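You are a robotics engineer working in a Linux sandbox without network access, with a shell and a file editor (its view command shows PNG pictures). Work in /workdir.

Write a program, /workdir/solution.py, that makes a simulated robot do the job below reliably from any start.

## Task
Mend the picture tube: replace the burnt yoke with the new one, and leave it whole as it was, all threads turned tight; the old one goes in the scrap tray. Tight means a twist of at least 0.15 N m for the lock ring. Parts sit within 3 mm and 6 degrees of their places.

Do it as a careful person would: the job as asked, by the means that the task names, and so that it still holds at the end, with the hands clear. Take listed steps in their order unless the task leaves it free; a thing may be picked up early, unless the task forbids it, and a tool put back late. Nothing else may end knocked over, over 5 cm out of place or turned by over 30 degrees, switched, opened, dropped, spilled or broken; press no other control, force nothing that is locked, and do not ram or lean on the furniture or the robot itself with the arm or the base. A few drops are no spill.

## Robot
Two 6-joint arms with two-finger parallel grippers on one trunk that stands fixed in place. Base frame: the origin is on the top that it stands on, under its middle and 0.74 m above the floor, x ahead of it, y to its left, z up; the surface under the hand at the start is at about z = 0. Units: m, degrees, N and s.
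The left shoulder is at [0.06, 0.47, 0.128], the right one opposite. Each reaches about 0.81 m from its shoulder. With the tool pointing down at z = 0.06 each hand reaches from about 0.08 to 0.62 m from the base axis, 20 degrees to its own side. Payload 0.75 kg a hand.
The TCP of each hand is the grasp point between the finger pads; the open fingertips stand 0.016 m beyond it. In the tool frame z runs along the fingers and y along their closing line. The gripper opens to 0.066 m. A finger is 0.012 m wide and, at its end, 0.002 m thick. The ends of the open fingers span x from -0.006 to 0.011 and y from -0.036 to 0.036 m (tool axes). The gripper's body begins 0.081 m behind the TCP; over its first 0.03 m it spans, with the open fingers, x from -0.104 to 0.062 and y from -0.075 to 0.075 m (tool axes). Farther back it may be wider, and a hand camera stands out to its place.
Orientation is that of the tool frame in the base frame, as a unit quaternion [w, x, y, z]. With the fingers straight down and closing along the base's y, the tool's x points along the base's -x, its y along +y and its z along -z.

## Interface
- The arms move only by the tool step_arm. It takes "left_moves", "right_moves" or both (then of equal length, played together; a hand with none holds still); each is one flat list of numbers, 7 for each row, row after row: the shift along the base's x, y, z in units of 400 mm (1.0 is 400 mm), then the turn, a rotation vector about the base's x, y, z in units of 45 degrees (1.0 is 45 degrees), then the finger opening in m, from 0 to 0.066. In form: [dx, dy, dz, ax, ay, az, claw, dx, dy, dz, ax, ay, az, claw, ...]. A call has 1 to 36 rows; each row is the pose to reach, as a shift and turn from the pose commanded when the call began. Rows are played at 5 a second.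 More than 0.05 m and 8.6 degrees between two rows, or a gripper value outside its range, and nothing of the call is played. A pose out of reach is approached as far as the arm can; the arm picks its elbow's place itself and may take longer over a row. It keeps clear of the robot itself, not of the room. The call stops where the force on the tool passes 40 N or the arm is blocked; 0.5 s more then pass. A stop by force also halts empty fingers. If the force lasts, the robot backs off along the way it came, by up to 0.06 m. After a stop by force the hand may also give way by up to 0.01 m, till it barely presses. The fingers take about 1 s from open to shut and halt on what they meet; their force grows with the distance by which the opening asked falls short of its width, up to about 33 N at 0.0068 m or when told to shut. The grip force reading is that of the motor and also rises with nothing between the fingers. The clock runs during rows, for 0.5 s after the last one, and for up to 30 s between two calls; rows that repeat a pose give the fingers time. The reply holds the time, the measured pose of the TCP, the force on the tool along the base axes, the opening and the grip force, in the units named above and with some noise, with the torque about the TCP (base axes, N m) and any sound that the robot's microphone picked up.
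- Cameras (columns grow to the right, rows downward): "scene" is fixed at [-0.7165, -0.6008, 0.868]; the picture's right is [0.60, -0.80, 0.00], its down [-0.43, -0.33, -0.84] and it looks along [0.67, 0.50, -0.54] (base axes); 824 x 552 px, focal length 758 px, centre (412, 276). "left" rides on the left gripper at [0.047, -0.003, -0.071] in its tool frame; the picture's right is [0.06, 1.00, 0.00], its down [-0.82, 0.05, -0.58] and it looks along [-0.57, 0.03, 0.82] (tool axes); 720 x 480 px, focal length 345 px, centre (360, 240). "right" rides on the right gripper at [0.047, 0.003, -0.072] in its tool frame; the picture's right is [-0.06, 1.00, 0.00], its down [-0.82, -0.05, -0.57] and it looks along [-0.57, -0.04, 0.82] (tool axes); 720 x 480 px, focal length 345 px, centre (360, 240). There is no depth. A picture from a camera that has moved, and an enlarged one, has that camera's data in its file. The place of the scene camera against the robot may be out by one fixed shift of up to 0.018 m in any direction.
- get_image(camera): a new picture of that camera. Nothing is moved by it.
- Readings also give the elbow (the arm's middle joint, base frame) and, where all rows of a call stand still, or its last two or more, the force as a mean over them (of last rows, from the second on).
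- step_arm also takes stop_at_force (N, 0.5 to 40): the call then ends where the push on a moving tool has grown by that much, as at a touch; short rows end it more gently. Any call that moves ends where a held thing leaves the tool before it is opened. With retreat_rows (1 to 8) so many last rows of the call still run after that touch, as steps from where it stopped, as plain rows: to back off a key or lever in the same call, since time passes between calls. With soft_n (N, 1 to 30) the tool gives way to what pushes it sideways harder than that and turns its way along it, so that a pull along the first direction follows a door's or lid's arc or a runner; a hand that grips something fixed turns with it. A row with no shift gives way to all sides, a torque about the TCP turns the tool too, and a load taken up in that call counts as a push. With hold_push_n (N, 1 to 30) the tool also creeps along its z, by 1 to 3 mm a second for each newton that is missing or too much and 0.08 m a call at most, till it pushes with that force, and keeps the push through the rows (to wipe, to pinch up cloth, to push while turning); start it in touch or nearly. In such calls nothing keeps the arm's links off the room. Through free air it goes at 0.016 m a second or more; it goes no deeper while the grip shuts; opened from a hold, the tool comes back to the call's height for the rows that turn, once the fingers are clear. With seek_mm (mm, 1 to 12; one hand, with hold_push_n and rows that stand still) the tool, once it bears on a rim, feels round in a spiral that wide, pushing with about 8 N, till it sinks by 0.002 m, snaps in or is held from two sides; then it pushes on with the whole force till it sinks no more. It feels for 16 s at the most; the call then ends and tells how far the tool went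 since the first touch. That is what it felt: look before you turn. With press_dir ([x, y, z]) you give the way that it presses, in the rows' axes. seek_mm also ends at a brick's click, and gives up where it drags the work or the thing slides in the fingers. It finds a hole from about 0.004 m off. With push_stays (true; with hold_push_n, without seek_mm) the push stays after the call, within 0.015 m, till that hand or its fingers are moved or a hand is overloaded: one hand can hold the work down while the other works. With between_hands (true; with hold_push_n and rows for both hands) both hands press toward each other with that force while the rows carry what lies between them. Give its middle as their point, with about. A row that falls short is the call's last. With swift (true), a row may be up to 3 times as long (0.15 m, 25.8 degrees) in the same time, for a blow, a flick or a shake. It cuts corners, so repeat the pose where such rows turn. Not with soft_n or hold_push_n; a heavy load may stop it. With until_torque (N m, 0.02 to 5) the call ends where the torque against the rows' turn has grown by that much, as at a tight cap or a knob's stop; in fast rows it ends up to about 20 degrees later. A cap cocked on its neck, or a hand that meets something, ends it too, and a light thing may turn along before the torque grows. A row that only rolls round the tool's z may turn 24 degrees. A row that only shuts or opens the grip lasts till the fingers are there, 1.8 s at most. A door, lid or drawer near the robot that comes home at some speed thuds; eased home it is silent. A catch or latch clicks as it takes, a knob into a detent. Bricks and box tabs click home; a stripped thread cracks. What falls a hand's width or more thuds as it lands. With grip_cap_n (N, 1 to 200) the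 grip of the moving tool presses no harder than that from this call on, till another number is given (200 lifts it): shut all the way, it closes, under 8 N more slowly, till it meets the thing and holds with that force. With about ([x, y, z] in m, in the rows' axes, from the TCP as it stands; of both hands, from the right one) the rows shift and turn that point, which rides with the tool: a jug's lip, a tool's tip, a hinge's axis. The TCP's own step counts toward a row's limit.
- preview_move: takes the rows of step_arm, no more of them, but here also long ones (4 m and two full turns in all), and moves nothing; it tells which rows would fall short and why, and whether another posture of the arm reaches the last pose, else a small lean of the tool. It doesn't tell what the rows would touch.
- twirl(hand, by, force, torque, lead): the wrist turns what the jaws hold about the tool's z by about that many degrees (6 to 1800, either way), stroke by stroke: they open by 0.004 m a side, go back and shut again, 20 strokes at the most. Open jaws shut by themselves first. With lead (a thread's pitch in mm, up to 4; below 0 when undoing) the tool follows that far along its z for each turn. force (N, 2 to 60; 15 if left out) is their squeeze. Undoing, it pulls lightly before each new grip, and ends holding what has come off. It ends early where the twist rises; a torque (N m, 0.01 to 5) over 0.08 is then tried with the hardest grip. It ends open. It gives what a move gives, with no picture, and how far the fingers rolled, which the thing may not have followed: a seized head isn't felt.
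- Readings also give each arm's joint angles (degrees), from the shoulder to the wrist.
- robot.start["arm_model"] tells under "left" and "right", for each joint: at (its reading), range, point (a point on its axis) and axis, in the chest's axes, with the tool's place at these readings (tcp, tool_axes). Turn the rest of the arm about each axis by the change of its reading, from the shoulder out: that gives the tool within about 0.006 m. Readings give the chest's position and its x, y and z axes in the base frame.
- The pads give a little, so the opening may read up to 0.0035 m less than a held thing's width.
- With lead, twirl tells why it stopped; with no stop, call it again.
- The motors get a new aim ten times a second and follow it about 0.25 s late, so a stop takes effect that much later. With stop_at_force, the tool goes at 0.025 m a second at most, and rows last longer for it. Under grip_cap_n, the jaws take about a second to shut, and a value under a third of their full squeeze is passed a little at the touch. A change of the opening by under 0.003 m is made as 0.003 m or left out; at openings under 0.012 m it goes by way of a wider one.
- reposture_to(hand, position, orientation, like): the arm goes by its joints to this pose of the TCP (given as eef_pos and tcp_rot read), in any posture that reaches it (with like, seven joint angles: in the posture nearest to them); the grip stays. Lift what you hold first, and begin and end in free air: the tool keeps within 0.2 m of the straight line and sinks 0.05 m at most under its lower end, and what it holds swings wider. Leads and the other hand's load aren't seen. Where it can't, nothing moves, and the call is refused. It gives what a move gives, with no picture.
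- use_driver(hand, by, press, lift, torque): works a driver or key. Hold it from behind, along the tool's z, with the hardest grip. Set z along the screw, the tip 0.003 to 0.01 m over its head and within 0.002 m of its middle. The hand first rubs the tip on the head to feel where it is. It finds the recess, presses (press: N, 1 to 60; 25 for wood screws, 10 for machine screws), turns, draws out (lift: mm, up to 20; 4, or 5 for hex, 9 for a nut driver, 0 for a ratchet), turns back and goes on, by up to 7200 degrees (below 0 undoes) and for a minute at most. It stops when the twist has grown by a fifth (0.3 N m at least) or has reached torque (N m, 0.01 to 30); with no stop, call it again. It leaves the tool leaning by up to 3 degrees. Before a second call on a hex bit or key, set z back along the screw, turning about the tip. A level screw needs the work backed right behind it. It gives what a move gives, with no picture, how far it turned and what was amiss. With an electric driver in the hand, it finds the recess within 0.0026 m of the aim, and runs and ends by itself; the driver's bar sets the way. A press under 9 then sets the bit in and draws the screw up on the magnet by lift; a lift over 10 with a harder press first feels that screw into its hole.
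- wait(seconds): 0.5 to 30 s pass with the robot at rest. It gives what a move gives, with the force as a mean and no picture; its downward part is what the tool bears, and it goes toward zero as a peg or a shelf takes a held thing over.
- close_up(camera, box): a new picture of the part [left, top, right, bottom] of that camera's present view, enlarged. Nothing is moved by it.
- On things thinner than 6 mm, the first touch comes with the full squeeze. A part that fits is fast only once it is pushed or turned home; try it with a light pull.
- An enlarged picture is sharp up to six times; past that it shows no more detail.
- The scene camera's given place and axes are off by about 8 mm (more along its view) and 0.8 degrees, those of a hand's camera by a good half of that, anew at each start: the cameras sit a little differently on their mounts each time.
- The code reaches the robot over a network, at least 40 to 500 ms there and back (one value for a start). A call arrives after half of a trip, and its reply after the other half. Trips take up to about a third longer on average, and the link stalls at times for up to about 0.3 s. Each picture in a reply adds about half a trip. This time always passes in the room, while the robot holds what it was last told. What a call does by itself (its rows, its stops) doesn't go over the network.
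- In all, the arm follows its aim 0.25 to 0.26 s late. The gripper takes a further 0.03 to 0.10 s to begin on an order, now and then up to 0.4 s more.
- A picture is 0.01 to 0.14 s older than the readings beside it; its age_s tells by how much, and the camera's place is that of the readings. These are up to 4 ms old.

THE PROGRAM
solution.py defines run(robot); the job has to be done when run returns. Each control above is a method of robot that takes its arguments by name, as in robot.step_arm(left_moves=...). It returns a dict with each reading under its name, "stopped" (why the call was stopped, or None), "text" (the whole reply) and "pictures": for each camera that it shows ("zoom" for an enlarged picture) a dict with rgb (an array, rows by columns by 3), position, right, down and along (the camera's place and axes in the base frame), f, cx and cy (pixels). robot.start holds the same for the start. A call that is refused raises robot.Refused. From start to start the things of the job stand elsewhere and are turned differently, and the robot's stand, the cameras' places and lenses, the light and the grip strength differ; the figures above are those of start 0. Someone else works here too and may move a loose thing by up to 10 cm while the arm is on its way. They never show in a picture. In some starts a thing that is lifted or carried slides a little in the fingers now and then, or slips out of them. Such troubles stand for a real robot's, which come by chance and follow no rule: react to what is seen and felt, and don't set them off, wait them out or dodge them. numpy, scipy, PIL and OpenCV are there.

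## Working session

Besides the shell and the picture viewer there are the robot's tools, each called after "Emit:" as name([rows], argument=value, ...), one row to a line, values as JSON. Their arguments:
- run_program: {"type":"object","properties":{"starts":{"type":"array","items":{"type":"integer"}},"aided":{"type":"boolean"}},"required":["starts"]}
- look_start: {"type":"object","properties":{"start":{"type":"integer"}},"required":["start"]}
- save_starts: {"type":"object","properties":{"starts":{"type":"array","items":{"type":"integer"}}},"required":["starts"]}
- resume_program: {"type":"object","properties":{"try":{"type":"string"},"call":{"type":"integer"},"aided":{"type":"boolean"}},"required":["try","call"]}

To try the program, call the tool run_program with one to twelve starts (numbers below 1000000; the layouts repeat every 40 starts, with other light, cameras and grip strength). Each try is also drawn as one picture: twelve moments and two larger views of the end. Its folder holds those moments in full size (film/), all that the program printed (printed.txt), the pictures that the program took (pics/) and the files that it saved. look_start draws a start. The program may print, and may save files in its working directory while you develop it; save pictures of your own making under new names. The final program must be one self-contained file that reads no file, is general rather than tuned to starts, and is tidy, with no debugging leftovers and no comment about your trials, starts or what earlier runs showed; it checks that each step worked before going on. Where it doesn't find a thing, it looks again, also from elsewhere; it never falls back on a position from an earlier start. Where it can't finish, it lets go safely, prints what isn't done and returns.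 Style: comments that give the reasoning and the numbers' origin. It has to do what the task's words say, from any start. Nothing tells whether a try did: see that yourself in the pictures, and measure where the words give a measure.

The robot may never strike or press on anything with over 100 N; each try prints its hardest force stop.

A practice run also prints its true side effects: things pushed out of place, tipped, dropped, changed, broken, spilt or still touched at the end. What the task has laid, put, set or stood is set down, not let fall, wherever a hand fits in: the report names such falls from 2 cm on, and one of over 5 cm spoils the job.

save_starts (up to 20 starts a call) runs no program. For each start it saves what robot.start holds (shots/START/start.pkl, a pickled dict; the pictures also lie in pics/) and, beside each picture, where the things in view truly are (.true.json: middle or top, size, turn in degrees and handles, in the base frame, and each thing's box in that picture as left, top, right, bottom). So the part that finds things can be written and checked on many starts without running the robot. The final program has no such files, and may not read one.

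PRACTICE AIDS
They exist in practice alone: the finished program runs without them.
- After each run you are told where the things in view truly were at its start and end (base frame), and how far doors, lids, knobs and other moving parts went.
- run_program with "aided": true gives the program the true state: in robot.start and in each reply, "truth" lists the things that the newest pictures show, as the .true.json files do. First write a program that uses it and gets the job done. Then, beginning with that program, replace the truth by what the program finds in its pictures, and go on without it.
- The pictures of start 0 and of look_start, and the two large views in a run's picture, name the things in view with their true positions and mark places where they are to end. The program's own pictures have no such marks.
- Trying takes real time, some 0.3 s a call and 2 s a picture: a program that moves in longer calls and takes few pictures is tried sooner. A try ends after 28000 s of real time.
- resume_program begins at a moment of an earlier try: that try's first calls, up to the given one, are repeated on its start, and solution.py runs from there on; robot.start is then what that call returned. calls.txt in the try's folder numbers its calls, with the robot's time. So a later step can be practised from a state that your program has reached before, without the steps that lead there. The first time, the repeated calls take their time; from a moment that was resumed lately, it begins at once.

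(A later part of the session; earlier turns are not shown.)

Emit:
run_program(starts=[2,3,7,9,12,13,14,15,17,22,27,36], aided=true)

```text
start 2: the program ran to its end; ended at 1283 s after 554 calls; force stops 0; side effects: none; picture: runs/024_start2/film.png
truly, at the start (base frame, m): new yoke middle [0.2, -0.24, 0.022], turned 168.0 degrees; red magnet ring middle [0.17, -0.1, 0.133], turned -90.0 degrees; green magnet ring middle [0.17, -0.1, 0.141], turned -90.0 degrees; blue magnet ring middle [0.17, -0.1, 0.149], turned -90.0 degrees; lock ring middle [0.17, -0.1, 0.159], turned -90.0 degrees; neck board middle [0.17, -0.1, 0.186], turned -90.0 degrees; burnt yoke middle [0.17, -0.1, 0.107], turned -90.0 degrees; scrap top [0.09, 0.23, 0.004], turned -90.0 degrees; leaflet middle [0.382, -0.206, 0.133], turned -85.0 degrees; green peg middle [0.37, 0.24, 0.008], turned -169.0 degrees; wire reel middle [0.585, 0.42, 0.015], turned -86.0 degrees
truly, at the end (base frame, m): new yoke middle [0.17, -0.099, 0.107], turned -90.0 degrees; red magnet ring middle [0.17, -0.1, 0.133], turned -90.0 degrees; green magnet ring middle [0.17, -0.099, 0.141], turned -91.0 degrees; blue magnet ring middle [0.17, -0.1, 0.149], turned -90.0 degrees; lock ring middle [0.17, -0.1, 0.159], turned -101.0 degrees; neck board middle [0.17, -0.1, 0.186], turned -90.0 degrees; burnt yoke middle [0.093, 0.229, 0.026], turned -44.0 degrees; scrap top [0.09, 0.23, 0.004], turned -90.0 degrees; leaflet middle [0.382, -0.206, 0.133], turned -85.0 degrees; green peg middle [0.37, 0.24, 0.008], turned -169.0 degrees; parts carton middle [0.585, -0.5, 0.03], turned -88.0 degrees; wire reel middle [0.585, 0.42, 0.015], turned -86.0 degrees
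The picture tube is mended.

start 3: the program ran to its end; ended at 1956 s after 709 calls; force stops 22, the hardest at 65 N; side effects: pt lock is still touched; picture: runs/024_start3/film.png
truly, at the start (base frame, m): new yoke middle [0.159, -0.234, 0.022], turned -56.0 degrees; red magnet ring middle [0.17, -0.1, 0.133], turned -90.0 degrees; green magnet ring middle [0.17, -0.1, 0.141], turned -90.0 degrees; blue magnet ring middle [0.17, -0.1, 0.149], turned -90.0 degrees; lock ring middle [0.17, -0.1, 0.159], turned -90.0 degrees; neck board middle [0.17, -0.1, 0.186], turned -90.0 degrees; burnt yoke middle [0.17, -0.1, 0.107], turned -90.0 degrees; scrap top [0.09, 0.23, 0.004], turned -90.0 degrees; leaflet middle [0.419, -0.2, 0.133], turned -95.0 degrees; green peg middle [0.37, 0.24, 0.008], turned -169.0 degrees; wire reel middle [0.585, 0.42, 0.015], turned -86.0 degrees
truly, at the end (base frame, m): new yoke middle [0.17, -0.1, 0.107], turned -90.0 degrees; red magnet ring middle [0.17, -0.1, 0.133], turned -90.0 degrees; green magnet ring middle [0.17, -0.099, 0.141], turned -90.0 degrees; blue magnet ring middle [0.17, -0.1, 0.149], turned -91.0 degrees; lock ring middle [0.222, -0.366, 0.006], turned 176.0 degrees; neck board middle [0.032, -0.25, 0.012], turned -45.0 degrees; burnt yoke middle [0.144, 0.076, 0.022], turned -89.0 degrees; scrap top [0.09, 0.23, 0.004], turned -90.0 degrees; leaflet middle [0.419, -0.2, 0.133], turned -95.0 degrees; wire reel middle [0.585, 0.42, 0.015], turned -86.0 degrees
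row 5 (right hand): the force on the tool passed its limit at 51 N (the readings are from after the stop); the commanded pose is now the measured one).
Trying again: the right arm was stopped (stopped in row 5 (right hand): the force on the tool passed its limit at 54 N (the readings are from after the stop); the commanded pose is now the measured one).
Trying again: the right arm was stopped (stopped in row 5 (right hand): the force on the tool passed its limit at 54 N (the readings are from after the stop); the commanded pose is now the measured one).
Trying again: the right arm was stopped (stopped in row 5 (right hand): the force on the tool passed its limit at 46 N (the readings are from after the stop); the commanded pose is now the measured one).
Trying again: the right arm was stopped (stopped in row 5 (right hand): the force on the tool passed its limit at 50 N (the readings are from after the stop); the commanded pose is now the measured one).
Trying again: the right arm was stopped (stopped in row 5 (right hand): the force on the tool passed its limit at 62 N (the readings are from after the stop); the commanded pose is now the measured one).
Trying again: the right arm was stopped (stopped in row 5 (right hand): the force on the tool passed its limit at 55 N (the readings are from after the stop); the commanded pose is now the measured one).
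Trying again: the right arm was stopped (stopped in row 6 (right hand): the force on the tool passed its limit at 49 N (the readings are from after the stop); the commanded pose is now the measured one).
Trying again: the right arm was stopped (stopped in row 5 (right hand): the force on the tool passed its limit at 57 N (the readings are from after the stop); the commanded pose is now the measured one).
Trying again: the right arm was stopped (stopped in row 5 (right hand): the force on the tool passed its limit at 57 N (the readings are from after the stop); the commanded pose is now the measured one).
Giving up: the right arm was stopped (stopped in row 5 (right hand): the force on the tool passed its limit at 59 N (the readings are from after the stop); the commanded pose is now the measured one).
Giving up: the right arm was stopped (stopped in row 6 (right hand): the force on the tool passed its limit at 49 N (the readings are from after the stop); the commanded pose is now the measured one).
Not done: the lock ring is not fitted; the neck board is not fitted; the burnt yoke is not in the scrap tray.

start 7: the program ran to its end; ended at 1665 s after 655 calls; force stops 0; side effects: none; picture: runs/024_start7/film.png
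truly, at the start (base frame, m): new yoke middle [0.18, -0.288, 0.022], turned -119.0 degrees; red magnet ring middle [0.17, -0.1, 0.133], turned -90.0 degrees; green magnet ring middle [0.17, -0.1, 0.141], turned -90.0 degrees; blue magnet ring middle [0.17, -0.1, 0.149], turned -90.0 degrees; lock ring middle [0.17, -0.1, 0.159], turned -90.0 degrees; neck board middle [0.17, -0.1, 0.186], turned -90.0 degrees; burnt yoke middle [0.17, -0.1, 0.107], turned -90.0 degrees; scrap top [0.09, 0.23, 0.004], turned -90.0 degrees; leaflet middle [0.459, -0.164, 0.133], turned -108.0 degrees; green peg middle [0.37, 0.24, 0.008], turned -169.0 degrees; wire reel middle [0.585, 0.42, 0.015], turned -86.0 degrees
truly, at the end (base frame, m): new yoke middle [0.17, -0.099, 0.107], turned -90.0 degrees; red magnet ring middle [0.198, -0.47, 0.004], turned 134.0 degrees; green magnet ring middle [0.249, -0.383, 0.004], turned -75.0 degrees; blue magnet ring middle [0.259, -0.266, 0.004], turned -46.0 degrees; lock ring middle [0.317, -0.101, 0.006], turned -101.0 degrees; neck board middle [0.079, -0.278, 0.012], turned -45.0 degrees; burnt yoke middle [0.134, 0.073, 0.022], turned 15.0 degrees; scrap top [0.09, 0.23, 0.004], turned -90.0 degrees; parts carton middle [0.585, -0.5, 0.03], turned -88.0 degrees; green peg middle [0.37, 0.24, 0.008], turned -169.0 degrees; leaflet middle [0.459, -0.164, 0.133], turned -108.0 degrees; wire reel middle [0.585, 0.42, 0.015], turned -86.0 degrees
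Trying again: the new yoke slipped out of the fingers.
Trying again: the new yoke slipped out of the fingers.
Trying again: the right arm did not get through.
Trying again: the right arm did not get through.
Trying again: the right arm did not get through.
Trying again: the right arm did not get through.
Trying again: the right arm did not get through.
Trying again: the right arm did not get through.
Trying again: the right arm did not get through.
Trying again: the right arm did not get through.
Trying again: the right arm did not get through.
Trying again: the right arm did not get through.
Trying again: the right arm did not get through.
Trying again: the right arm did not get through.
Trying again: the right arm did not get through.
Trying again: the right arm did not get through.
Trying again: the right arm did not get through.
Trying again: the right arm did not get through.
Trying again: the right arm did not get through.
Trying again: the right arm did not get through.
Trying again: the right arm did not get through.
Trying again: the right arm did not get through.
Trying again: the right arm did not get through.
Trying again: the right arm did not get through.
Trying again: the right arm did not get through.
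Giving up: the right arm did not get through.
Not done: the red ring is not fitted; the green ring is not fitted; the blue ring is not fitted; the lock ring is not fitted; the neck board is not fitted; the burnt yoke is not in the scrap tray.

start 9: the program ran to its end; ended at 1297 s after 501 calls; force stops 0; side effects: none; picture: runs/024_start9/film.png
truly, at the start (base frame, m): new yoke middle [0.087, -0.249, 0.022], turned 49.0 degrees; red magnet ring middle [0.17, -0.1, 0.133], turned -90.0 degrees; green magnet ring middle [0.17, -0.1, 0.141], turned -90.0 degrees; blue magnet ring middle [0.17, -0.1, 0.149], turned -90.0 degrees; lock ring middle [0.17, -0.1, 0.159], turned -90.0 degrees; neck board middle [0.17, -0.1, 0.186], turned -90.0 degrees; burnt yoke middle [0.17, -0.1, 0.107], turned -90.0 degrees; leaflet middle [0.416, -0.16, 0.133], turned -79.0 degrees; green peg middle [0.37, 0.24, 0.008], turned -169.0 degrees; wire reel middle [0.585, 0.42, 0.015], turned -86.0 degrees
truly, at the end (base frame, m): new yoke middle [0.17, -0.1, 0.107], turned -91.0 degrees; red magnet ring middle [0.17, -0.101, 0.133], turned -90.0 degrees; green magnet ring middle [0.17, -0.1, 0.141], turned -91.0 degrees; blue magnet ring middle [0.17, -0.101, 0.149], turned -90.0 degrees; lock ring middle [0.17, -0.1, 0.159], turned -85.0 degrees; neck board middle [0.17, -0.1, 0.186], turned -91.0 degrees; burnt yoke middle [0.089, 0.23, 0.026], turned -120.0 degrees; scrap top [0.09, 0.23, 0.004], turned -90.0 degrees; green peg middle [0.37, 0.24, 0.008], turned -169.0 degrees; leaflet middle [0.416, -0.16, 0.133], turned -79.0 degrees; parts carton middle [0.585, -0.5, 0.03], turned -88.0 degrees; wire reel middle [0.585, 0.42, 0.015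], turned -86.0 degrees
The picture tube is mended.

start 12: the program did not end by itself; ended at 792 s after 300 calls; force stops 0; side effects: none; picture: runs/024_start12/film.png
truly, at the start (base frame, m): new yoke middle [0.032, -0.265, 0.022], turned -19.0 degrees; red magnet ring middle [0.17, -0.1, 0.133], turned -90.0 degrees; green magnet ring middle [0.17, -0.1, 0.141], turned -90.0 degrees; blue magnet ring middle [0.17, -0.1, 0.149], turned -90.0 degrees; lock ring middle [0.17, -0.1, 0.159], turned -90.0 degrees; neck board middle [0.17, -0.1, 0.186], turned -90.0 degrees; burnt yoke middle [0.17, -0.1, 0.107], turned -90.0 degrees; scrap top [0.09, 0.23, 0.004], turned -90.0 degrees; leaflet middle [0.437, -0.051, 0.133], turned -71.0 degrees; green peg middle [0.37, 0.24, 0.008], turned -169.0 degrees; wire reel middle [0.585, 0.42, 0.015], turned -86.0 degrees
truly, at the end (base frame, m): new yoke middle [0.032, -0.265, 0.022], turned -19.0 degrees; red magnet ring middle [0.031, -0.145, 0.004], turned 138.0 degrees; blue magnet ring middle [0.324, -0.21, 0.004], turned -43.0 degrees; lock ring middle [0.274, -0.276, 0.006], turned -106.0 degrees; burnt yoke middle [0.164, 0.085, 0.022], turned 33.0 degrees; scrap top [0.09, 0.23, 0.004], turned -90.0 degrees; scrap tray middle [0.09, 0.23, 0.015], turned -90.0 degrees; parts carton middle [0.585, -0.5, 0.03], turned -88.0 degrees; green peg middle [0.37, 0.24, 0.008], turned -169.0 degrees
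Trying again: the burnt yoke slipped out of the fingers.

start 13: the program ran to its end; ended at 1504 s after 621 calls; force stops 0; side effects: none; picture: runs/024_start13/film.png
truly, at the start (base frame, m): new yoke middle [0.121, -0.246, 0.022], turned -111.0 degrees; red magnet ring middle [0.17, -0.1, 0.133], turned -90.0 degrees; green magnet ring middle [0.17, -0.1, 0.141], turned -90.0 degrees; blue magnet ring middle [0.17, -0.1, 0.149], turned -90.0 degrees; lock ring middle [0.17, -0.1, 0.159], turned -90.0 degrees; neck board middle [0.17, -0.1, 0.186], turned -90.0 degrees; burnt yoke middle [0.17, -0.1, 0.107], turned -90.0 degrees; scrap top [0.09, 0.23, 0.004], turned -90.0 degrees; leaflet middle [0.418, -0.121, 0.133], turned -74.0 degrees; green peg middle [0.37, 0.24, 0.008], turned -169.0 degrees; wire reel middle [0.585, 0.42, 0.015], turned -86.0 degrees
truly, at the end (base frame, m): new yoke middle [0.171, -0.1, 0.107], turned -90.0 degrees; red magnet ring middle [0.171, -0.1, 0.133], turned -89.0 degrees; green magnet ring middle [0.17, -0.1, 0.141], turned -90.0 degrees; blue magnet ring middle [0.17, -0.101, 0.149], turned 90.0 degrees; lock ring middle [0.17, -0.1, 0.159], turned -99.0 degrees; neck board middle [0.17, -0.1, 0.186], turned -90.0 degrees; burnt yoke middle [0.092, 0.232, 0.026], turned 46.0 degrees; scrap top [0.09, 0.23, 0.004], turned -90.0 degrees; parts carton middle [0.585, -0.5, 0.03], turned -88.0 degrees; wire reel middle [0.585, 0.42, 0.015], turned -86.0 degrees; leaflet middle [0.418, -0.121, 0.133], turned -74.0 degrees
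Trying again: the new yoke slipped out of the fingers.
Trying again: the green ring slipped out of the fingers.
Trying again: the blue ring is not where it was.
Trying again: the blue ring slipped out of the fingers.
The picture tube is mended.

start 14: the program ran to its end; ended at 1446 s after 539 calls; force stops 0; side effects: none; picture: runs/024_start14/film.png
truly, at the start (base frame, m): new yoke middle [0.2, -0.257, 0.022], turned -2.0 degrees; red magnet ring middle [0.17, -0.1, 0.133], turned -90.0 degrees; green magnet ring middle [0.17, -0.1, 0.141], turned -90.0 degrees; blue magnet ring middle [0.17, -0.1, 0.149], turned -90.0 degrees; lock ring middle [0.17, -0.1, 0.159], turned -90.0 degrees; neck board middle [0.17, -0.1, 0.186], turned -90.0 degrees; burnt yoke middle [0.17, -0.1, 0.107], turned -90.0 degrees; scrap top [0.09, 0.23, 0.004], turned -90.0 degrees; leaflet middle [0.465, -0.133, 0.133], turned -73.0 degrees; green peg middle [0.37, 0.24, 0.008], turned -169.0 degrees; wire reel middle [0.585, 0.42, 0.015], turned -86.0 degrees
truly, at the end (base frame, m): new yoke middle [0.17, -0.099, 0.107], turned -90.0 degrees; red magnet ring middle [0.17, -0.1, 0.133], turned -90.0 degrees; green magnet ring middle [0.17, -0.1, 0.141], turned -90.0 degrees; blue magnet ring middle [0.17, -0.1, 0.149], turned -90.0 degrees; lock ring middle [0.17, -0.1, 0.159], turned -128.0 degrees; neck board middle [0.17, -0.1, 0.186], turned -90.0 degrees; burnt yoke middle [0.089, 0.222, 0.026], turned 45.0 degrees; scrap top [0.09, 0.23, 0.004], turned -90.0 degrees; green peg middle [0.37, 0.24, 0.008], turned -169.0 degrees; parts carton middle [0.585, -0.5, 0.03], turned -88.0 degrees; wire reel middle [0.585, 0.42, 0.015], turned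 -86.0 degrees
Trying again: the new yoke is not where it was.
Trying again: the lock ring has tilted in the fingers.
The picture tube is mended.

start 15: the simulator could not run this start; take another

start 17: the program ran to its end; ended at 1227 s after 523 calls; force stops 0; side effects: none; picture: runs/024_start17/film.png
truly, at the start (base frame, m): new yoke middle [0.103, -0.281, 0.022], turned 82.0 degrees; red magnet ring middle [0.17, -0.1, 0.133], turned -90.0 degrees; green magnet ring middle [0.17, -0.1, 0.141], turned -90.0 degrees; blue magnet ring middle [0.17, -0.1, 0.149], turned -90.0 degrees; lock ring middle [0.17, -0.1, 0.159], turned -90.0 degrees; neck board middle [0.17, -0.1, 0.186], turned -90.0 degrees; burnt yoke middle [0.17, -0.1, 0.107], turned -90.0 degrees; scrap top [0.09, 0.23, 0.004], turned -90.0 degrees; leaflet middle [0.358, -0.093, 0.133], turned -91.0 degrees; green peg middle [0.37, 0.24, 0.008], turned -169.0 degrees; wire reel middle [0.585, 0.42, 0.015], turned -86.0 degrees
truly, at the end (base frame, m): new yoke middle [0.17, -0.1, 0.107], turned -90.0 degrees; red magnet ring middle [0.17, -0.101, 0.133], turned -90.0 degrees; green magnet ring middle [0.17, -0.099, 0.141], turned -90.0 degrees; blue magnet ring middle [0.17, -0.099, 0.149], turned -91.0 degrees; lock ring middle [0.17, -0.1, 0.159], turned -102.0 degrees; neck board middle [0.17, -0.1, 0.186], turned -90.0 degrees; burnt yoke middle [0.093, 0.228, 0.026], turned 46.0 degrees; scrap top [0.09, 0.23, 0.004], turned -90.0 degrees; green peg middle [0.37, 0.24, 0.008], turned -169.0 degrees; parts carton middle [0.585, -0.5, 0.03], turned -88.0 degrees; wire reel middle [0.585, 0.42, 0.015], turned -86.0 degrees
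The picture tube is mended.

start 22: the program ran to its end; ended at 1434 s after 558 calls; force stops 0; side effects: none; picture: runs/024_start22/film.png
truly, at the start (base frame, m): new yoke middle [0.273, 0.251, 0.022], turned -129.0 degrees; red magnet ring middle [0.13, 0.0, 0.133], turned 90.0 degrees; green magnet ring middle [0.13, 0.0, 0.141], turned 90.0 degrees; blue magnet ring middle [0.13, 0.0, 0.149], turned 90.0 degrees; lock ring middle [0.13, 0.0, 0.159], turned 90.0 degrees; neck board middle [0.13, 0.0, 0.186], turned 90.0 degrees; burnt yoke middle [0.13, 0.0, 0.107], turned 90.0 degrees; scrap top [0.21, -0.33, 0.004], turned 90.0 degrees; scrap tray middle [0.21, -0.33, 0.015], turned 90.0 degrees
truly, at the end (base frame, m): new yoke middle [0.13, 0.0, 0.107], turned 90.0 degrees; red magnet ring middle [0.13, 0.0, 0.133], turned 91.0 degrees; green magnet ring middle [0.13, -0.001, 0.141], turned 91.0 degrees; blue magnet ring middle [0.13, 0.0, 0.149], turned 90.0 degrees; lock ring middle [0.13, 0.0, 0.159], turned 57.0 degrees; neck board middle [0.13, 0.0, 0.186], turned 90.0 degrees; burnt yoke middle [0.212, -0.328, 0.026], turned -180.0 degrees; scrap top [0.21, -0.33, 0.004], turned 90.0 degrees; scrap tray middle [0.21, -0.33, 0.015], turned 90.0 degrees
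Trying again: the neck board does not go onto the neck.
Trying again: the left arm did not get through.
The picture tube is mended.

start 27: the simulator could not run this start; take another

start 36: the program ran to its end; ended at 2120 s after 903 calls; force stops 0; side effects: none; picture: runs/024_start36/film.png
truly, at the start (base frame, m): new yoke middle [0.257, 0.324, 0.022], turned 144.0 degrees; red magnet ring middle [0.13, 0.0, 0.133], turned 90.0 degrees; green magnet ring middle [0.13, 0.0, 0.141], turned 90.0 degrees; blue magnet ring middle [0.13, 0.0, 0.149], turned 90.0 degrees; lock ring middle [0.13, 0.0, 0.159], turned 90.0 degrees; neck board middle [0.13, 0.0, 0.186], turned 90.0 degrees; burnt yoke middle [0.13, 0.0, 0.107], turned 90.0 degrees; scrap top [0.21, -0.33, 0.004], turned 90.0 degrees; scrap tray middle [0.21, -0.33, 0.015], turned 90.0 degrees
truly, at the end (base frame, m): new yoke middle [0.13, 0.0, 0.107], turned 90.0 degrees; red magnet ring middle [0.13, 0.0, 0.133], turned 88.0 degrees; green magnet ring middle [0.13, 0.0, 0.141], turned -91.0 degrees; blue magnet ring middle [0.131, 0.0, 0.149], turned 89.0 degrees; lock ring middle [0.13, 0.0, 0.159], turned 66.0 degrees; neck board middle [0.13, 0.0, 0.186], turned 90.0 degrees; burnt yoke middle [0.212, -0.329, 0.026], turned 166.0 degrees; scrap top [0.21, -0.33, 0.004], turned 90.0 degrees; scrap tray middle [0.21, -0.33, 0.015], turned 90.0 degrees
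Trying again: the green ring slipped out of the fingers.
Trying again: the fingers missed the lock ring.
Trying again: the left arm did not get through.
Trying again: the lock ring does not come off.
Trying again: the lock ring does not come off.
Trying again: the lock ring slipped out of the fingers.
Trying again: the neck board does not go onto the neck.
Trying again: the left arm did not get through.
The picture tube is mended.
```

```bash
cd /workdir; ls; wc -l src/*; ls tries 2>/dev/null | tail -30; cat my/ctx.sh; cat my/build.sh
```

```text
__pycache__
my
pics
runs
shots
solution.py
src
start0
   51 src/dev.py
  110 src/p1_geom.py
   68 src/p2_parts.py
  268 src/p3_vis.py
  358 src/p4_arm.py
   97 src/p5_table.py
  638 src/p6_job.py
   51 src/x1.py
   22 src/x2.py
   54 src/x3.py
    6 src/x4.py
 1723 total
# ctx.sh run regex before after [max]
cd /workdir; W=${W:-170} bash my/last.sh runs/$1 | sed 's/tube \(0\.[0-9]*\) \[[^]]*\]/tube \1/;s/[(),]//g;s/ last truth//' | grep -v -e '^ File' -e '^ [~^]' | grep -E -m ${5:-1} -B$3 -A$4 "$2"
cd /workdir; cat src/p1_geom.py src/p2_parts.py src/p3_vis.py src/p4_arm.py src/p5_table.py src/p6_job.py src/dev.py $1 > solution.py; python3 -m py_compile solution.py
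```

```bash
cd /workdir; cat src/p6_job.py
```

```text
# ---------------------------------------------------------------- the job

ABOVE_NECK = NECK_TOP + 8  # mm: a part's foot at this height is clear of the pins
THREAD_START = 157         # mm: the lock ring's foot rests here before it is screwed down
STROKE = 300               # degrees: most of the wrist's roll, and whole flats of the lock ring
TIGHT = 0.3                # N m as read: twice what is asked, as up to 0.05 of it is the wrist's own friction
CARRY = 55                 # mm: a carried part's foot clears the tallest loose part
MOST_MISHAPS = 25


def grip_on(part, height, heading):
    """The tool's pose in a part's frame. The pads' middle is 3 mm off the wrist's axis, about which the lock ring turns."""
    ahead = 0 if part is LOCK_RING else 3
    return upright(yaw=heading) @ hand(np.array([ahead, 0, height + TIPS]) * MM, 0)


class Job:
    def __init__(self, robot):
        self.arms = [Arm(robot, side) for side in ('right', 'left')]
        self.table = Table()
        self.worker = self.arm = self.arms[0]  # the arm that works on the tube, and the one that is out now
        self.stack = list(OLD_STACK)           # what is on the tube, from the bottom up
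        self.unsure = set()                    # those of them that have not been seen to sit right
        self.poses = {}                        # where the things on the table were last seen
        self.part = None                       # the part being handled
        self.lost = self.scrapped = False

    # -------- getting about

    def surroundings(self, arm, without=None):
        things = TRUNK + [points + each.shoulder * [1, 1, 0] for each in self.arms for points in ARM_BASE]
        if arm.tube is not None:
            things += solids(tube_model(self.stack), arm.tube)
        for part, pose in self.poses.items():
            if part is not without:
                things += solids(part.model, pose)
        return Surroundings(self.table, things)

    def go(self, arm, T):
        """The empty hand travels high. A part is carried low, so that it does not fall far if it slips.

        But it is never lowered over the tube's stand: the funnel would fling it across the table.
        """
        around, points = self.surroundings(arm), hand_points(arm.opening)
        far = norm(gap(T, arm.pose)[:2]) > 0.03
        if arm.load:
            points = np.vstack([points, apply(arm.held, drum(arm.load.radius, 0, arm.load.height, sides=12))])

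        def floor(P):
            if not arm.load:
                return max(around.floor(P, points), TRAVEL_Z * far)
            over_stand = np.all(np.abs(apply(inv(arm.tube), P[:3, 3])[:2]) < [0.11, 0.095])
            return max(around.floor(P, points), (ABOVE_NECK * MM + arm.held[2, 3]) * over_stand)

        arm.travel(T, floor)

    def rest(self, arm):
        self.go(arm, hand(arm.around(0.24, 0, TRAVEL_Z), 0))

    def use(self, arm):
        """Only one arm is out at a time, so that they never meet."""
        if arm is not self.arm:
            self.rest(self.arm)
            self.arm = arm
        return arm

    def reaches_neck(self, arm):
        """Can this arm lift a yoke clear of the neck?"""
        return arm.ceiling(arm.polar(arm.tube[:3, 3])[0] + 0.02) > (ABOVE_NECK + 4 + YOKE_GRIPS[0][0] + TIPS) * MM

    def reaches_place(self, arm, pose):
        return 0.1 < arm.polar(pose[:3, 3])[0] < 0.555

    # -------- looking round

    def look_round(self, arm, direction):
        """Six views from above, which together show the table all round this side of the arm."""
        for roll in np.arange(-150, 151, 60) * (1 if arm.roll < 0 else -1):
            self.go(arm, hand(arm.around(0.27, direction, TRAVEL_Z), direction - roll))
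            yield arm.look()

    def inward(self, arm):
        """The direction from an arm's shoulder to the work in front of the robot."""
        return -50 * np.sign(arm.shoulder[1])

    def get_bearings(self, arm):
        """Find the tube and calibrate the arm on it. Returns the views taken for that."""
        views, matches = [], []
        self.use(arm)
        for direction in self.inward(arm) * np.array([1, 1.5, 0]):
            views += self.look_round(arm, direction)
            arm.find_fingers(views[-6:])
            matches = [match for match in (search_tube(arm.place(view)) for view in views) if match]
            log('tube in', [round(m.share, 2) for m in matches])  #DEV
            if matches:
                break
        else:
            raise Trouble('the picture tube is not to be seen')
        miss = arm.calibrate(matches)
        # Near views from several sides tell the joints' offsets apart. They stay above the tube's own ground,
        # or as near to it as the arm gets.
        direction = arm.polar(arm.tube[:3, 3])[1]
        for roll, z in ((-80, 0.26), (0, 0.25), (80, 0.26), (0, 0.33)):
            place = arm.tube[:3, 3] - 0.04 * toward(direction - roll)
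            while arm.ceiling(arm.polar(place)[0]) < z:
                place -= 0.01 * toward(direction)
            dx, dy, _ = arm.tube[:3, 3] - place
            self.go(arm, hand(place + [0, 0, z], np.degrees(np.arctan2(dy, dx))))
            views.append(arm.look())
            match = Match(views[-1], TUBE.model, arm.tube, 5, 1.5, narrowing(views[-1], raised(arm.tube, 100), 8))
            match = match if match.share > 0.7 else search_tube(views[-1])
            log('near', match and round(match.share, 2))  #DEV
            if match:
                matches.append(match)
                miss = arm.calibrate(matches)
        if len(matches) < 3 or miss > 1:
            raise Trouble(f'the {arm.side} camera gives no clear view of the tube')
        arm.agree_on(self.arms[0].tube)
        self.rest(arm)
        return [arm.place(view) for view in views]

    def survey(self):
        for arm in self.arms:
            arm.take_aim()
            self.rest(arm)
        views = [view for arm in self.arms for view in self.get_bearings(arm)]
        for _ in range(2):  # the second round spreads from what the first has found
            for view in views:
                self.table.add(view, self.arms[0].tube)
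        for part in (NEW_YOKE, TRAY):
            match = next((match for view in views for match in self.search_table(view, part) if match.share > 0.75), None)
            if match:
                self.poses[part] = level(match.pose)
            else:
                self.find(part, self.arms)
            note('survey', part, self.poses[part])  #DEV
        # From now on the new yoke is known by its pose, and its place is bare once it has been taken.
        self.table.votes[self.table.near(self.poses[NEW_YOKE][:3, 3], NEW_YOKE.radius + 20)] = 1
        self.worker = min(self.arms, key=lambda arm: (not self.reaches_neck(arm), arm.polar(self.poses[NEW_YOKE][:3, 3])[0]))

    def search_table(self, view, part, around=None, radius=0.45):
        """Matches of a part on the table. The leaflet's drawings of it have no bare table round them."""
        matches = search(view, part, view.pose[:3, 3] if around is None else around, radius)
        room = self.table.room()
        return [match for match in matches
                if np.mean(self.table.at(room, apply(match.pose, disc(part.radius + 30, 0))) > 0) > 0.15]

    def find(self, part, arms):
        """Look for a thing all over the table."""
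        for share in (1, 0, 1.6):
            for arm in arms:
                for view in self.look_round(self.use(arm), share * self.inward(arm)):
                    match = best_of(self.search_table(view, part))
                    if match:
                        self.poses[part] = level(match.pose)
                        return
        raise Trouble(f'the {part.name} is not to be found')

    def see_tube(self, arm, view, unsure=None, beyond_mm=0):
        """Correct where this arm has the tube, by a view from where it is about to work, if it is out by so much."""
        neck = np.array([0, 0, 0.17])
        for mm in (3, 10):
            match = Match(view, tube_model(self.stack, unsure), arm.tube, mm, (0.3, 0.3, 1), narrowing(view, raised(arm.tube, 150), mm),
                          pivot=apply(arm.tube, neck))
            log('    tube %.2f' % match.share, match.hits, mmdeg(gap(match.pose @ frame(neck), arm.tube @ frame(neck))))  #DEV
            if match.share > 0.6:
                if norm(apply(match.pose, neck) - apply(arm.tube, neck)) > beyond_mm * MM:
                    arm.tube = upright(apply(match.pose, neck) - neck, yaw_of(match.pose))
                return

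    def see_top(self, arm, view, part):
        """The pose of a part on the neck, on top of what is under it, or None if it is not there."""
        self.see_tube(arm, view, part)
        heights = (part.seat, THREAD_START) if part is LOCK_RING else (part.seat,)
        if part is not BOARD:
            view = view.behind(solids(neck_above(part.seat + part.height + 2), arm.tube))
        matches = (match_standing(view, part, raised(arm.tube, z), 2) for z in heights)
        match = best_of(match for match in matches
                        if match and shows_turn(match, part) and norm(gap(match.pose, arm.tube)[:2]) < 2.5 * MM)
        log('    top', part.name, match and ('%.2f' % match.share, match.hits, mmdeg(gap(match.pose, raised(arm.tube, part.seat)))))  #DEV
        return match and upright([*arm.tube[:2, 3], match.pose[2, 3]], yaw_of(match.pose))

    def see_loose(self, view, part):
        """The pose of a thing on the table: where it was last, or up to 10 cm away if someone has moved it."""
        match = match_standing(view, part, self.poses[part])
        match = match or best_of(self.search_table(view, part, self.poses[part][:3, 3], 0.13))
        log('    loose', part.name, match and ('%.2f' % match.share, match.hits, mmdeg(gap(match.pose, self.poses[part]))))  #DEV
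        if match:
            # Of the turns that look alike, keep the one nearest to the last.
            last = yaw_of(self.poses[part])
            turned = wrap(yaw_of(match.pose) - last, part.symmetry) * shows_turn(match, part)
            self.poses[part] = upright(match.pose[:3, 3], last + turned)
        return match and self.poses[part]

    def see_load(self, arm):
        """Look how the part sits in the fingers. Returns the view, with the part as something in the way."""
        view, part = arm.look(), arm.load
        pivot = apply(arm.pose, [0, 0, TIPS * MM])
        T = arm.pose @ arm.held
        match, slid = (Match(view, part.model, T, mm, deg, narrowing(view, T, mm), pivot) for mm, deg in ((2, 1), (6, 8)))
        if slid.hits.sum() > 1.15 * match.hits.sum():
            match = slid
        log('    load', part.name, '%.2f' % match.share, match.hits, match.tried, mmdeg(gap(match.pose, T)), 'SLID' * (match is slid))  #DEV
        if match.share > 0.5:
            arm.held = inv(arm.pose) @ match.pose
        return view.behind(solids(part.model, arm.pose @ arm.held))

    # -------- room for the hand

    def best_grip(self, arm, part, pose):
        """The grip with the most room and the least roll, and one that can bring the part to its seat as it was."""
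        around = self.surroundings(arm, without=part)

        def cost(rank, grip):
            T = pose @ grip
            if not arm.reaches(raised(T, CARRY)):
                return np.inf
            stuck = part not in (BURNT_YOKE, LOCK_RING) and abs(arm.roll_for(arm.tube @ grip)) > 150
            crowding = 0 if part in self.stack else around.crowding(T)
            return crowding + 0.7 * rank + 2 * stuck + abs(arm.roll_for(T)) / 1800

        options = [(rank, grip_on(part, height, heading))
                   for rank, (height, _, headings) in enumerate(part.grips) for heading in headings]
        best = min(options, key=lambda option: cost(*option))
        log('    grip', part.name, 'cost %.2f' % cost(*best), 'rank', best[0], 'heading %.0f' % heading_of(pose @ best[1]))  #DEV
        if cost(*best) == np.inf:
            raise Trouble(f'the {part.name} is out of reach')
        return best[1]

    def best_turn(self, arm, around, place):
        """How hemmed in the hand is at least with the held part at a place, and the part's pose for that."""
        def cost(pose):
            T = pose @ inv(arm.held)
            # With the wrist 45 degrees off its middle, the grip from the opposite side is within its range too.
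            return around.crowding(T) + abs(abs(arm.roll_for(T)) - 45) / 1800 if arm.reaches(raised(T, CARRY + 5)) else np.inf

        pose = min((upright(place, yaw) for yaw in range(0, 360, 15)), key=cost)
        return cost(pose), pose

    def free_spot(self, arm, users):
        """A pose for the held part on bare table, which all the given arms reach."""
        cells, around = self.table.cells, self.surroundings(arm)
        fits = around.room > (arm.load.radius + 8) * MM
        for part, pose in self.poses.items():
            if part is not TRAY:
                fits &= ~self.table.near(pose[:3, 3], part.radius + 55)  # room for the open fingers
        for user in users:
            # Not behind the shoulder: the arm would have to pass the trunk.
            ahead, radius = cells[..., 0] - user.shoulder[0], norm(cells[..., :2] - user.shoulder[:2], axis=-1)
            fits &= (radius > 0.19) & (radius < (0.55 if len(users) > 1 else 0.45)) & (ahead > -0.08 * radius)
        # Room counts up to what the hand's body needs; beyond that, nearness to the tube.
        score = np.where(fits, np.minimum(around.room, 0.07) - 0.15 * norm(cells - arm.tube[:3, 3], axis=-1), -np.inf)
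        options = [(np.inf, None)]
        while len(options) < 10 and score.max() > -np.inf and options[-1][0] > 0.2:
            place = cells[np.unravel_index(score.argmax(), score.shape)]
            options.append(self.best_turn(arm, around, place))
            score[self.table.near(place, 25)] = -np.inf
        log('    spot', [(tuple((p[:2, 3] * 1e3).round()), round(c, 2)) for c, p in options[1:]])  #DEV
        cost, pose = min(options, key=lambda option: option[0])
        if cost > 3:
            raise Trouble(f'there is no free place for the {arm.load.name}')
        return pose

    # -------- taking

    def height_of_load(self, arm):
        """Of the held part's foot above the tube's, in mm."""
        return ((arm.pose @ arm.held)[2, 3] - arm.tube[2, 3]) / MM

    def inspect(self, arm, part, heading):
        """Look down on the tube from just above it. Returns the pose of this part on the neck, or None."""
        for turned in (0, 60):
            roll = wrap(arm.polar(arm.tube[:3, 3])[1] - heading)
            T = hand(apply(arm.tube, [0, 0, (ABOVE_NECK + 12 + TIPS) * MM]), heading + turned * np.sign(roll))
            if arm.reaches(T):
                self.go(arm, T)
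                pose = self.see_top(arm, arm.look(), part)
                if pose is not None:
                    return pose
        return None

    def close_on(self, arm, part, pose, width=None):
< truncated lines 285-331 >
...if stays(15):
                arm.settle(raised(self.poses[part] @ grip, CARRY - 5), 3)
                arm.line(self.poses[part] @ grip)
                if stays(4):
                    arm.settle(self.poses[part] @ grip)
                    self.close_on(arm, part, self.poses[part])
                    del self.poses[part]
                    return arm.line(raised(arm.pose, CARRY))
        raise Mishap(f'the {part.name} does not stay put')

    def follows(self, arm, pulls_mm, by_mm):
        """Aim above the held part, higher each time (some 4 N a millimetre), until it comes along by so much."""
        start = arm.pose
        for mm in pulls_mm:
            arm.line(raised(start, mm), 3, learn=False)
            log('    pull', mm, mmdeg(gap(arm.pose, start)), 'F', arm.force, 'w %.1f' % (arm.opening * 1e3))  #DEV
            if arm.pose[2, 3] - start[2, 3] > by_mm * MM:
                return True
        return False

    # -------- the lock ring

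    def grip_lock_ring(self, arm, pose, roll):
        """Take the lock ring, which has this pose on the neck, by the flats for which the wrist's roll is nearest to this."""
        # One height of grip serves over the 4 mm that the ring travels.
        middle = upright(apply(arm.tube, [0, 0, (LOCK_RING.seat + THREAD_START) / 2 * MM]), yaw_of(pose))
        height, _, headings = LOCK_RING.grips[0]
        T = min((middle @ grip_on(LOCK_RING, height, heading) for heading in headings),
                key=lambda T: abs(arm.roll_for(T) - roll))
        arm.grip(0.05)
        arm.spin(arm.roll - arm.roll_for(T))
        arm.line(T)
        arm.settle(T)
        self.close_on(arm, LOCK_RING, middle)

    def unscrew(self, arm, pose):
        """Turn the lock ring back stroke by stroke, until it follows a light pull. Its thread has three turns."""
        for _ in range(8):
            self.grip_lock_ring(arm, pose, STROKE / 2)
            arm.line(raised(arm.pose, 1.5), learn=False)  # lean upward, so that the arm goes with the thread
            arm.spin(STROKE)
            log('    stroke', mmdeg(gap(arm.pose @ arm.held, arm.tube)), 'F', arm.force, 'M', arm.torque)  #DEV
            if self.follows(arm, [3], 1.5):
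                return
            pose = level(arm.pose @ arm.held)
        raise Mishap('the lock ring does not come off')

    def tighten(self, arm, pose):
        """Screw the lock ring down stroke by stroke until its twist rises, then pull it tight slowly."""
        for _ in range(9):
            self.grip_lock_ring(arm, pose, -STROKE / 2)
            arm.line(raised(arm.pose, -2.5), learn=False)  # press, so that the thread takes
            arm.spin(-STROKE, 12, until_torque=0.12)
            log('    stroke', mmdeg(gap(arm.pose @ arm.held, arm.tube)), 'F', arm.force, 'M', arm.torque)  #DEV
            if arm.stopped:
                self.grip_lock_ring(arm, level(arm.pose @ arm.held), 0)
                twists = [0]
                while len(twists) < 25 and np.mean(twists[-2:]) < TIGHT:
                    arm.spin(-2)
                    twists.append(arm.torque[2])
                log('    twists', np.array(twists))  #DEV
                note('tight', LOCK_RING, arm.pose @ arm.held, arm)  #DEV
                # A weak grip slips before TIGHT; it will do if the twist has stayed well over what is asked.
                if np.mean(twists[-2:]) >= TIGHT or np.median(twists[-7:]) > 0.22:
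                    return self.let_go(arm)
            pose = level(arm.pose @ arm.held)
        raise Mishap('the lock ring does not come tight')

    # -------- putting

    def hover(self, arm, pose):
        """Carry the held part to above this pose, and look."""
        self.go(arm, raised(pose @ inv(arm.held), CARRY))
        return self.see_load(arm)

    def let_go(self, arm):
        arm.relax()
        arm.grip(WIDE_OPEN)

    def set_down(self, arm, pose):
        """Lower the held part to this pose until it stands, let go, and see that it is there."""
        part, T = arm.load, pose @ inv(arm.held)
        if arm.feel(raised(T, 5), 13) > 4 or arm.feel(raised(T, -8), 2.5) > 14:
            self.table.votes[self.table.near(pose[:3, 3], part.radius)] = -1
            raise Mishap(f'something is in the way of the {part.name}')
        self.poses[part] = level(arm.pose @ arm.held)
        self.let_go(arm)
        arm.line(raised(arm.pose, 30))
        there = self.see_loose(arm.look(), part)
        note('set down', part, self.poses[part], arm)  #DEV
        if there is None:
            raise Mishap(f'the {part.name} does not stand where it was put')

    def park(self, arm, users):
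        pose = self.free_spot(arm, users)
        self.hover(arm, pose)
        self.set_down(arm, pose)

    def scrap(self, arm):
        for _ in range(3):
            tray = self.poses[TRAY]
            place = tray[:3, 3] * [1, 1, 0] + [0, 0, TRAY_FLOOR * MM]
            pose = self.best_turn(arm, self.surroundings(arm, without=TRAY), place)[1]
            if self.see_loose(self.hover(arm, pose), TRAY) is None:
                self.park(arm, [arm])
                return self.find(TRAY, self.arms)
            if norm(gap(self.poses[TRAY], tray)[:2]) < 0.012:
                self.set_down(arm, pose)
                self.scrapped = self.in_tray(BURNT_YOKE)
                return
        raise Mishap('the scrap tray does not stay put')

    def in_tray(self, part):
        return part in self.poses and np.all(np.abs(apply(inv(self.poses[TRAY]), self.poses[part][:3, 3])[:2]) < 0.04)

    def put_away(self, arm):
        """Get the held part out of the hand: to the tray, or to where the arm that needs it next can reach it."""
        if arm.load is not BURNT_YOKE:
            self.park(arm, {arm, self.worker})
        elif self.reaches_place(arm, self.poses[TRAY]):
            self.scrap(arm)
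        else:
            self.park(arm, self.arms)

    def fit(self, arm):
        """Slide the held part down the neck, make it fast, and see that it sits right."""
        part = arm.load
        turns = sorted(range(0, 360, part.symmetry), key=lambda yaw: abs(wrap(yaw)))
        yaw = next((yaw for yaw in turns if abs(arm.roll_for(arm.tube @ upright(yaw=yaw) @ inv(arm.held))) < 155), 0)

        def tool(z):
            return arm.tube @ upright([0, 0, z * MM], yaw) @ inv(arm.held)

        self.see_load(arm)  # it shows best against the bare table
        self.go(arm, tool(ABOVE_NECK + 8))
        # The part hides the neck now, so this view is less exact than the last one with an empty hand.
        self.see_tube(arm, self.see_load(arm), beyond_mm=2.5)
        if tilt_of(tool(0) @ DOWN) > 8:
            raise Mishap(f'the {part.name} has tilted in the fingers')
        arm.line(tool(ABOVE_NECK), 8)
        arm.settle(tool(ABOVE_NECK - 3), 0.8)
        note('over neck', part, arm.pose @ arm.held, arm)  #DEV
        rest = THREAD_START if part is LOCK_RING else part.seat
        # Short steps until the bore has passed the glass's shoulder at 170 mm, and again near the seat.
        for z, step_mm in ((max(165, rest + 4), 4), (rest + 4, 10), (rest - 3, 3)):
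            if self.height_of_load(arm) > z + 2 and arm.feel(tool(z), step_mm) > 2 and self.height_of_load(arm) > rest + 3:
                raise Mishap(f'the {part.name} does not go onto the neck')
        self.stack.append(part)
        self.unsure.add(part)
        if part is BOARD:
            self.push_home(arm)
        self.let_go(arm)
        note('fitted', part, raised(arm.tube, part.seat), arm)  #DEV
        pose = self.inspect(arm, part, heading_of(arm.pose))
        if part is LOCK_RING and pose is not None:
            self.tighten(arm, pose)
            pose = self.check_rings(arm)
        if not self.sits_right(arm, part, pose):
            raise Mishap(f'the {part.name} does not sit right')
        self.unsure.remove(part)

    def push_home(self, arm):
        """Aim below the board, lower each time, until it snaps onto its pins."""
        start = arm.pose
        for mm in range(3, 20, 2):
            arm.line(raised(start, -mm), 3, learn=False)
            log('    push', mm, mmdeg(gap(arm.pose, start)), 'F', arm.force, 'w %.1f' % (arm.opening * 1e3))  #DEV
            if arm.heard_a_click():
                return
        raise Mishap('the neck board does not snap home')

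    def sits_right(self, arm, part, pose):
        """Well within the 3 mm and 6 degrees that the task allows. The lock ring's turn is set by its thread."""
        if pose is None:
            return False
        off = gap(pose, raised(arm.tube, part.seat))
        return abs(off[2]) < 2 * MM and (part is LOCK_RING or abs(wrap(off[5], part.symmetry)) < 4)

    def check_rings(self, arm):
        """The lock ring's pose. It can drag the ring under it round as it comes tight, so look at that one too."""
        heading = yaw_of(arm.tube) + 90
        pose = self.inspect(arm, LOCK_RING, min(heading, heading + 180, key=lambda h: abs(arm.roll_for(hand(arm.tube[:3, 3], h)))))
        ring = RINGS[-1]
        view = arm.look().behind(solids(LOCK_RING.model, raised(arm.tube, LOCK_RING.seat)) + solids(neck_above(165), arm.tube))
        match = match_standing(view, ring, raised(arm.tube, ring.seat), 2)
        log('    under', match and ('%.2f' % match.share, match.hits, mmdeg(gap(match.pose, raised(arm.tube, ring.seat)))))  #DEV
        if match and not self.sits_right(arm, ring, match.pose):
            self.unsure.add(ring)
        return pose

    # -------- the steps

    def parts_done(self):
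        """How many parts, from the bottom up, are as they are to stay."""
        right = [have is want and have not in self.unsure for have, want in zip(self.stack, NEW_STACK)]
        return (right + [False]).index(False)

    def undone(self):
        return ([f'the {part.name} is not fitted' for part in NEW_STACK[self.parts_done():]]
                + ['the burnt yoke is not in the scrap tray'] * (not self.scrapped))

    def step(self):
        """Do the next thing that the state of the work asks for. After a mishap the same rules pick up the thread."""
        done = self.parts_done()
        if self.lost:
            self.track_down(self.arm, self.part)
        elif self.arm.load:
            self.put_away(self.arm)
        elif len(self.stack) > done:
            self.part = self.stack[-1]
            # The burnt yoke goes straight to the tray if one arm reaches both.
            arm = next((arm for arm in self.arms if self.part is BURNT_YOKE and self.reaches_neck(arm)
                        and self.reaches_place(arm, self.poses[TRAY])), self.worker)
            log('=== off', self.part.name, arm.side)  #DEV
            self.take_from_tube(self.use(arm), self.part)
            self.put_away(arm)
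        else:
            self.part = NEW_STACK[done] if done < len(NEW_STACK) else BURNT_YOKE
            goal = self.poses[TRAY] if self.part is BURNT_YOKE else self.worker.tube
            arm = min(self.arms, key=lambda arm: (not self.reaches_place(arm, self.poses[self.part]),
                                                  not self.reaches_place(arm, goal), arm is not self.worker))
            log('=== on', self.part.name, arm.side)  #DEV
            self.take_from_table(self.use(arm), self.part)
            if arm is self.worker and self.part is not BURNT_YOKE:
                self.fit(arm)
            else:
                self.put_away(arm)

    def get_clear(self):
        """After a mishap: leave a part that is on the neck there, keep hold of any other, and bring the hand up."""
        arm = self.arm
        arm.pause()
        on_neck = arm.load and norm(gap(arm.pose, arm.tube)[:2]) < 0.02 and self.height_of_load(arm) < ABOVE_NECK
        if arm.load and not arm.holds():
            # If the fingers have shut on something, it is the neck, or else the part in some other place.
            arm.load, arm.width = None if on_neck or arm.is_empty() else arm.load, arm.opening
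        if arm.load in self.stack:
            arm.feel(raised(arm.pose, min(-1, arm.load.seat - self.height_of_load(arm))), 6)
            arm.load = None
        if arm.load is None:
            self.lost = self.part is not None
            self.let_go(arm)
        elif on_neck:
            arm.feel(raised(arm.pose, ABOVE_NECK + 4 - self.height_of_load(arm)), 12)
        arm.line(arm.aloft(arm.pose))
        arm.take_aim()

    def track_down(self, arm, part):
        """Find out where a part has got to: on the neck, near the hand, or elsewhere on the table."""
        log('=== track', part.name)  #DEV
        near = self.poses.get(part, at_height(arm.pose, 0))
        if norm(near[:2, 3] - arm.tube[:2, 3]) < 0.08 or part in self.stack:
            if part not in self.stack:
                self.stack.append(part)
            self.unsure.add(part)
            if self.inspect(arm, part, arm.polar(arm.tube[:3, 3])[1]) is None:
                self.stack.remove(part)
        if part not in self.stack:
            self.poses[part] = level(near)
            radius, direction = arm.polar(near[:3, 3])
            self.go(arm, arm.aloft(hand(arm.around(np.clip(radius - 0.08, 0.15, 0.45), direction, 0), direction)))
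            if self.see_loose(arm.look(), part) is None:
                del self.poses[part]
                self.find(part, sorted(self.arms, key=lambda other: other is not arm))
            self.scrapped = self.in_tray(BURNT_YOKE)
        note('tracked', part, self.poses.get(part), arm)  #DEV
        self.lost = False

    def work(self):
        if not restore(self):  #DEV
            self.survey()  #DEV
        #FINAL self.survey()
        mishaps, clear = 0, True
        while self.undone():
            checkpoint(self)  #DEV
            try:
                if not clear:
                    self.get_clear()
                    clear = True
                self.step()
            except Mishap as mishap:
                log('!!!', mishap)  #DEV
                note('mishap', self.part, None, self.arm)  #DEV
                mishaps, clear = mishaps + 1, False
                if mishaps > MOST_MISHAPS:
                    raise
                print(f'Trying again: {mishap}.')

    def finish(self):
        """Leave nothing in the hand and the hands clear of the work."""
        if self.undone():
            self.get_clear()
            if self.arm.load:
                self.park(self.arm, [self.arm])
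        self.rest(self.arm)


def run(robot):
    robot = Spy(robot)  #DEV
    job = JOB[0] = Job(robot)  #DEV
    #FINAL job = Job(robot)
    for stage in (job.work, job.finish):
        try:
            stage()
        except Exception as trouble:  # whatever went wrong, the hand is still to be emptied and drawn back
            log('GIVE UP', traceback.format_exc())  #DEV
            print(f'Giving up: {trouble}.')
    print('Not done: ' + '; '.join(job.undone()) + '.' if job.undone() else 'The picture tube is mended.')
```

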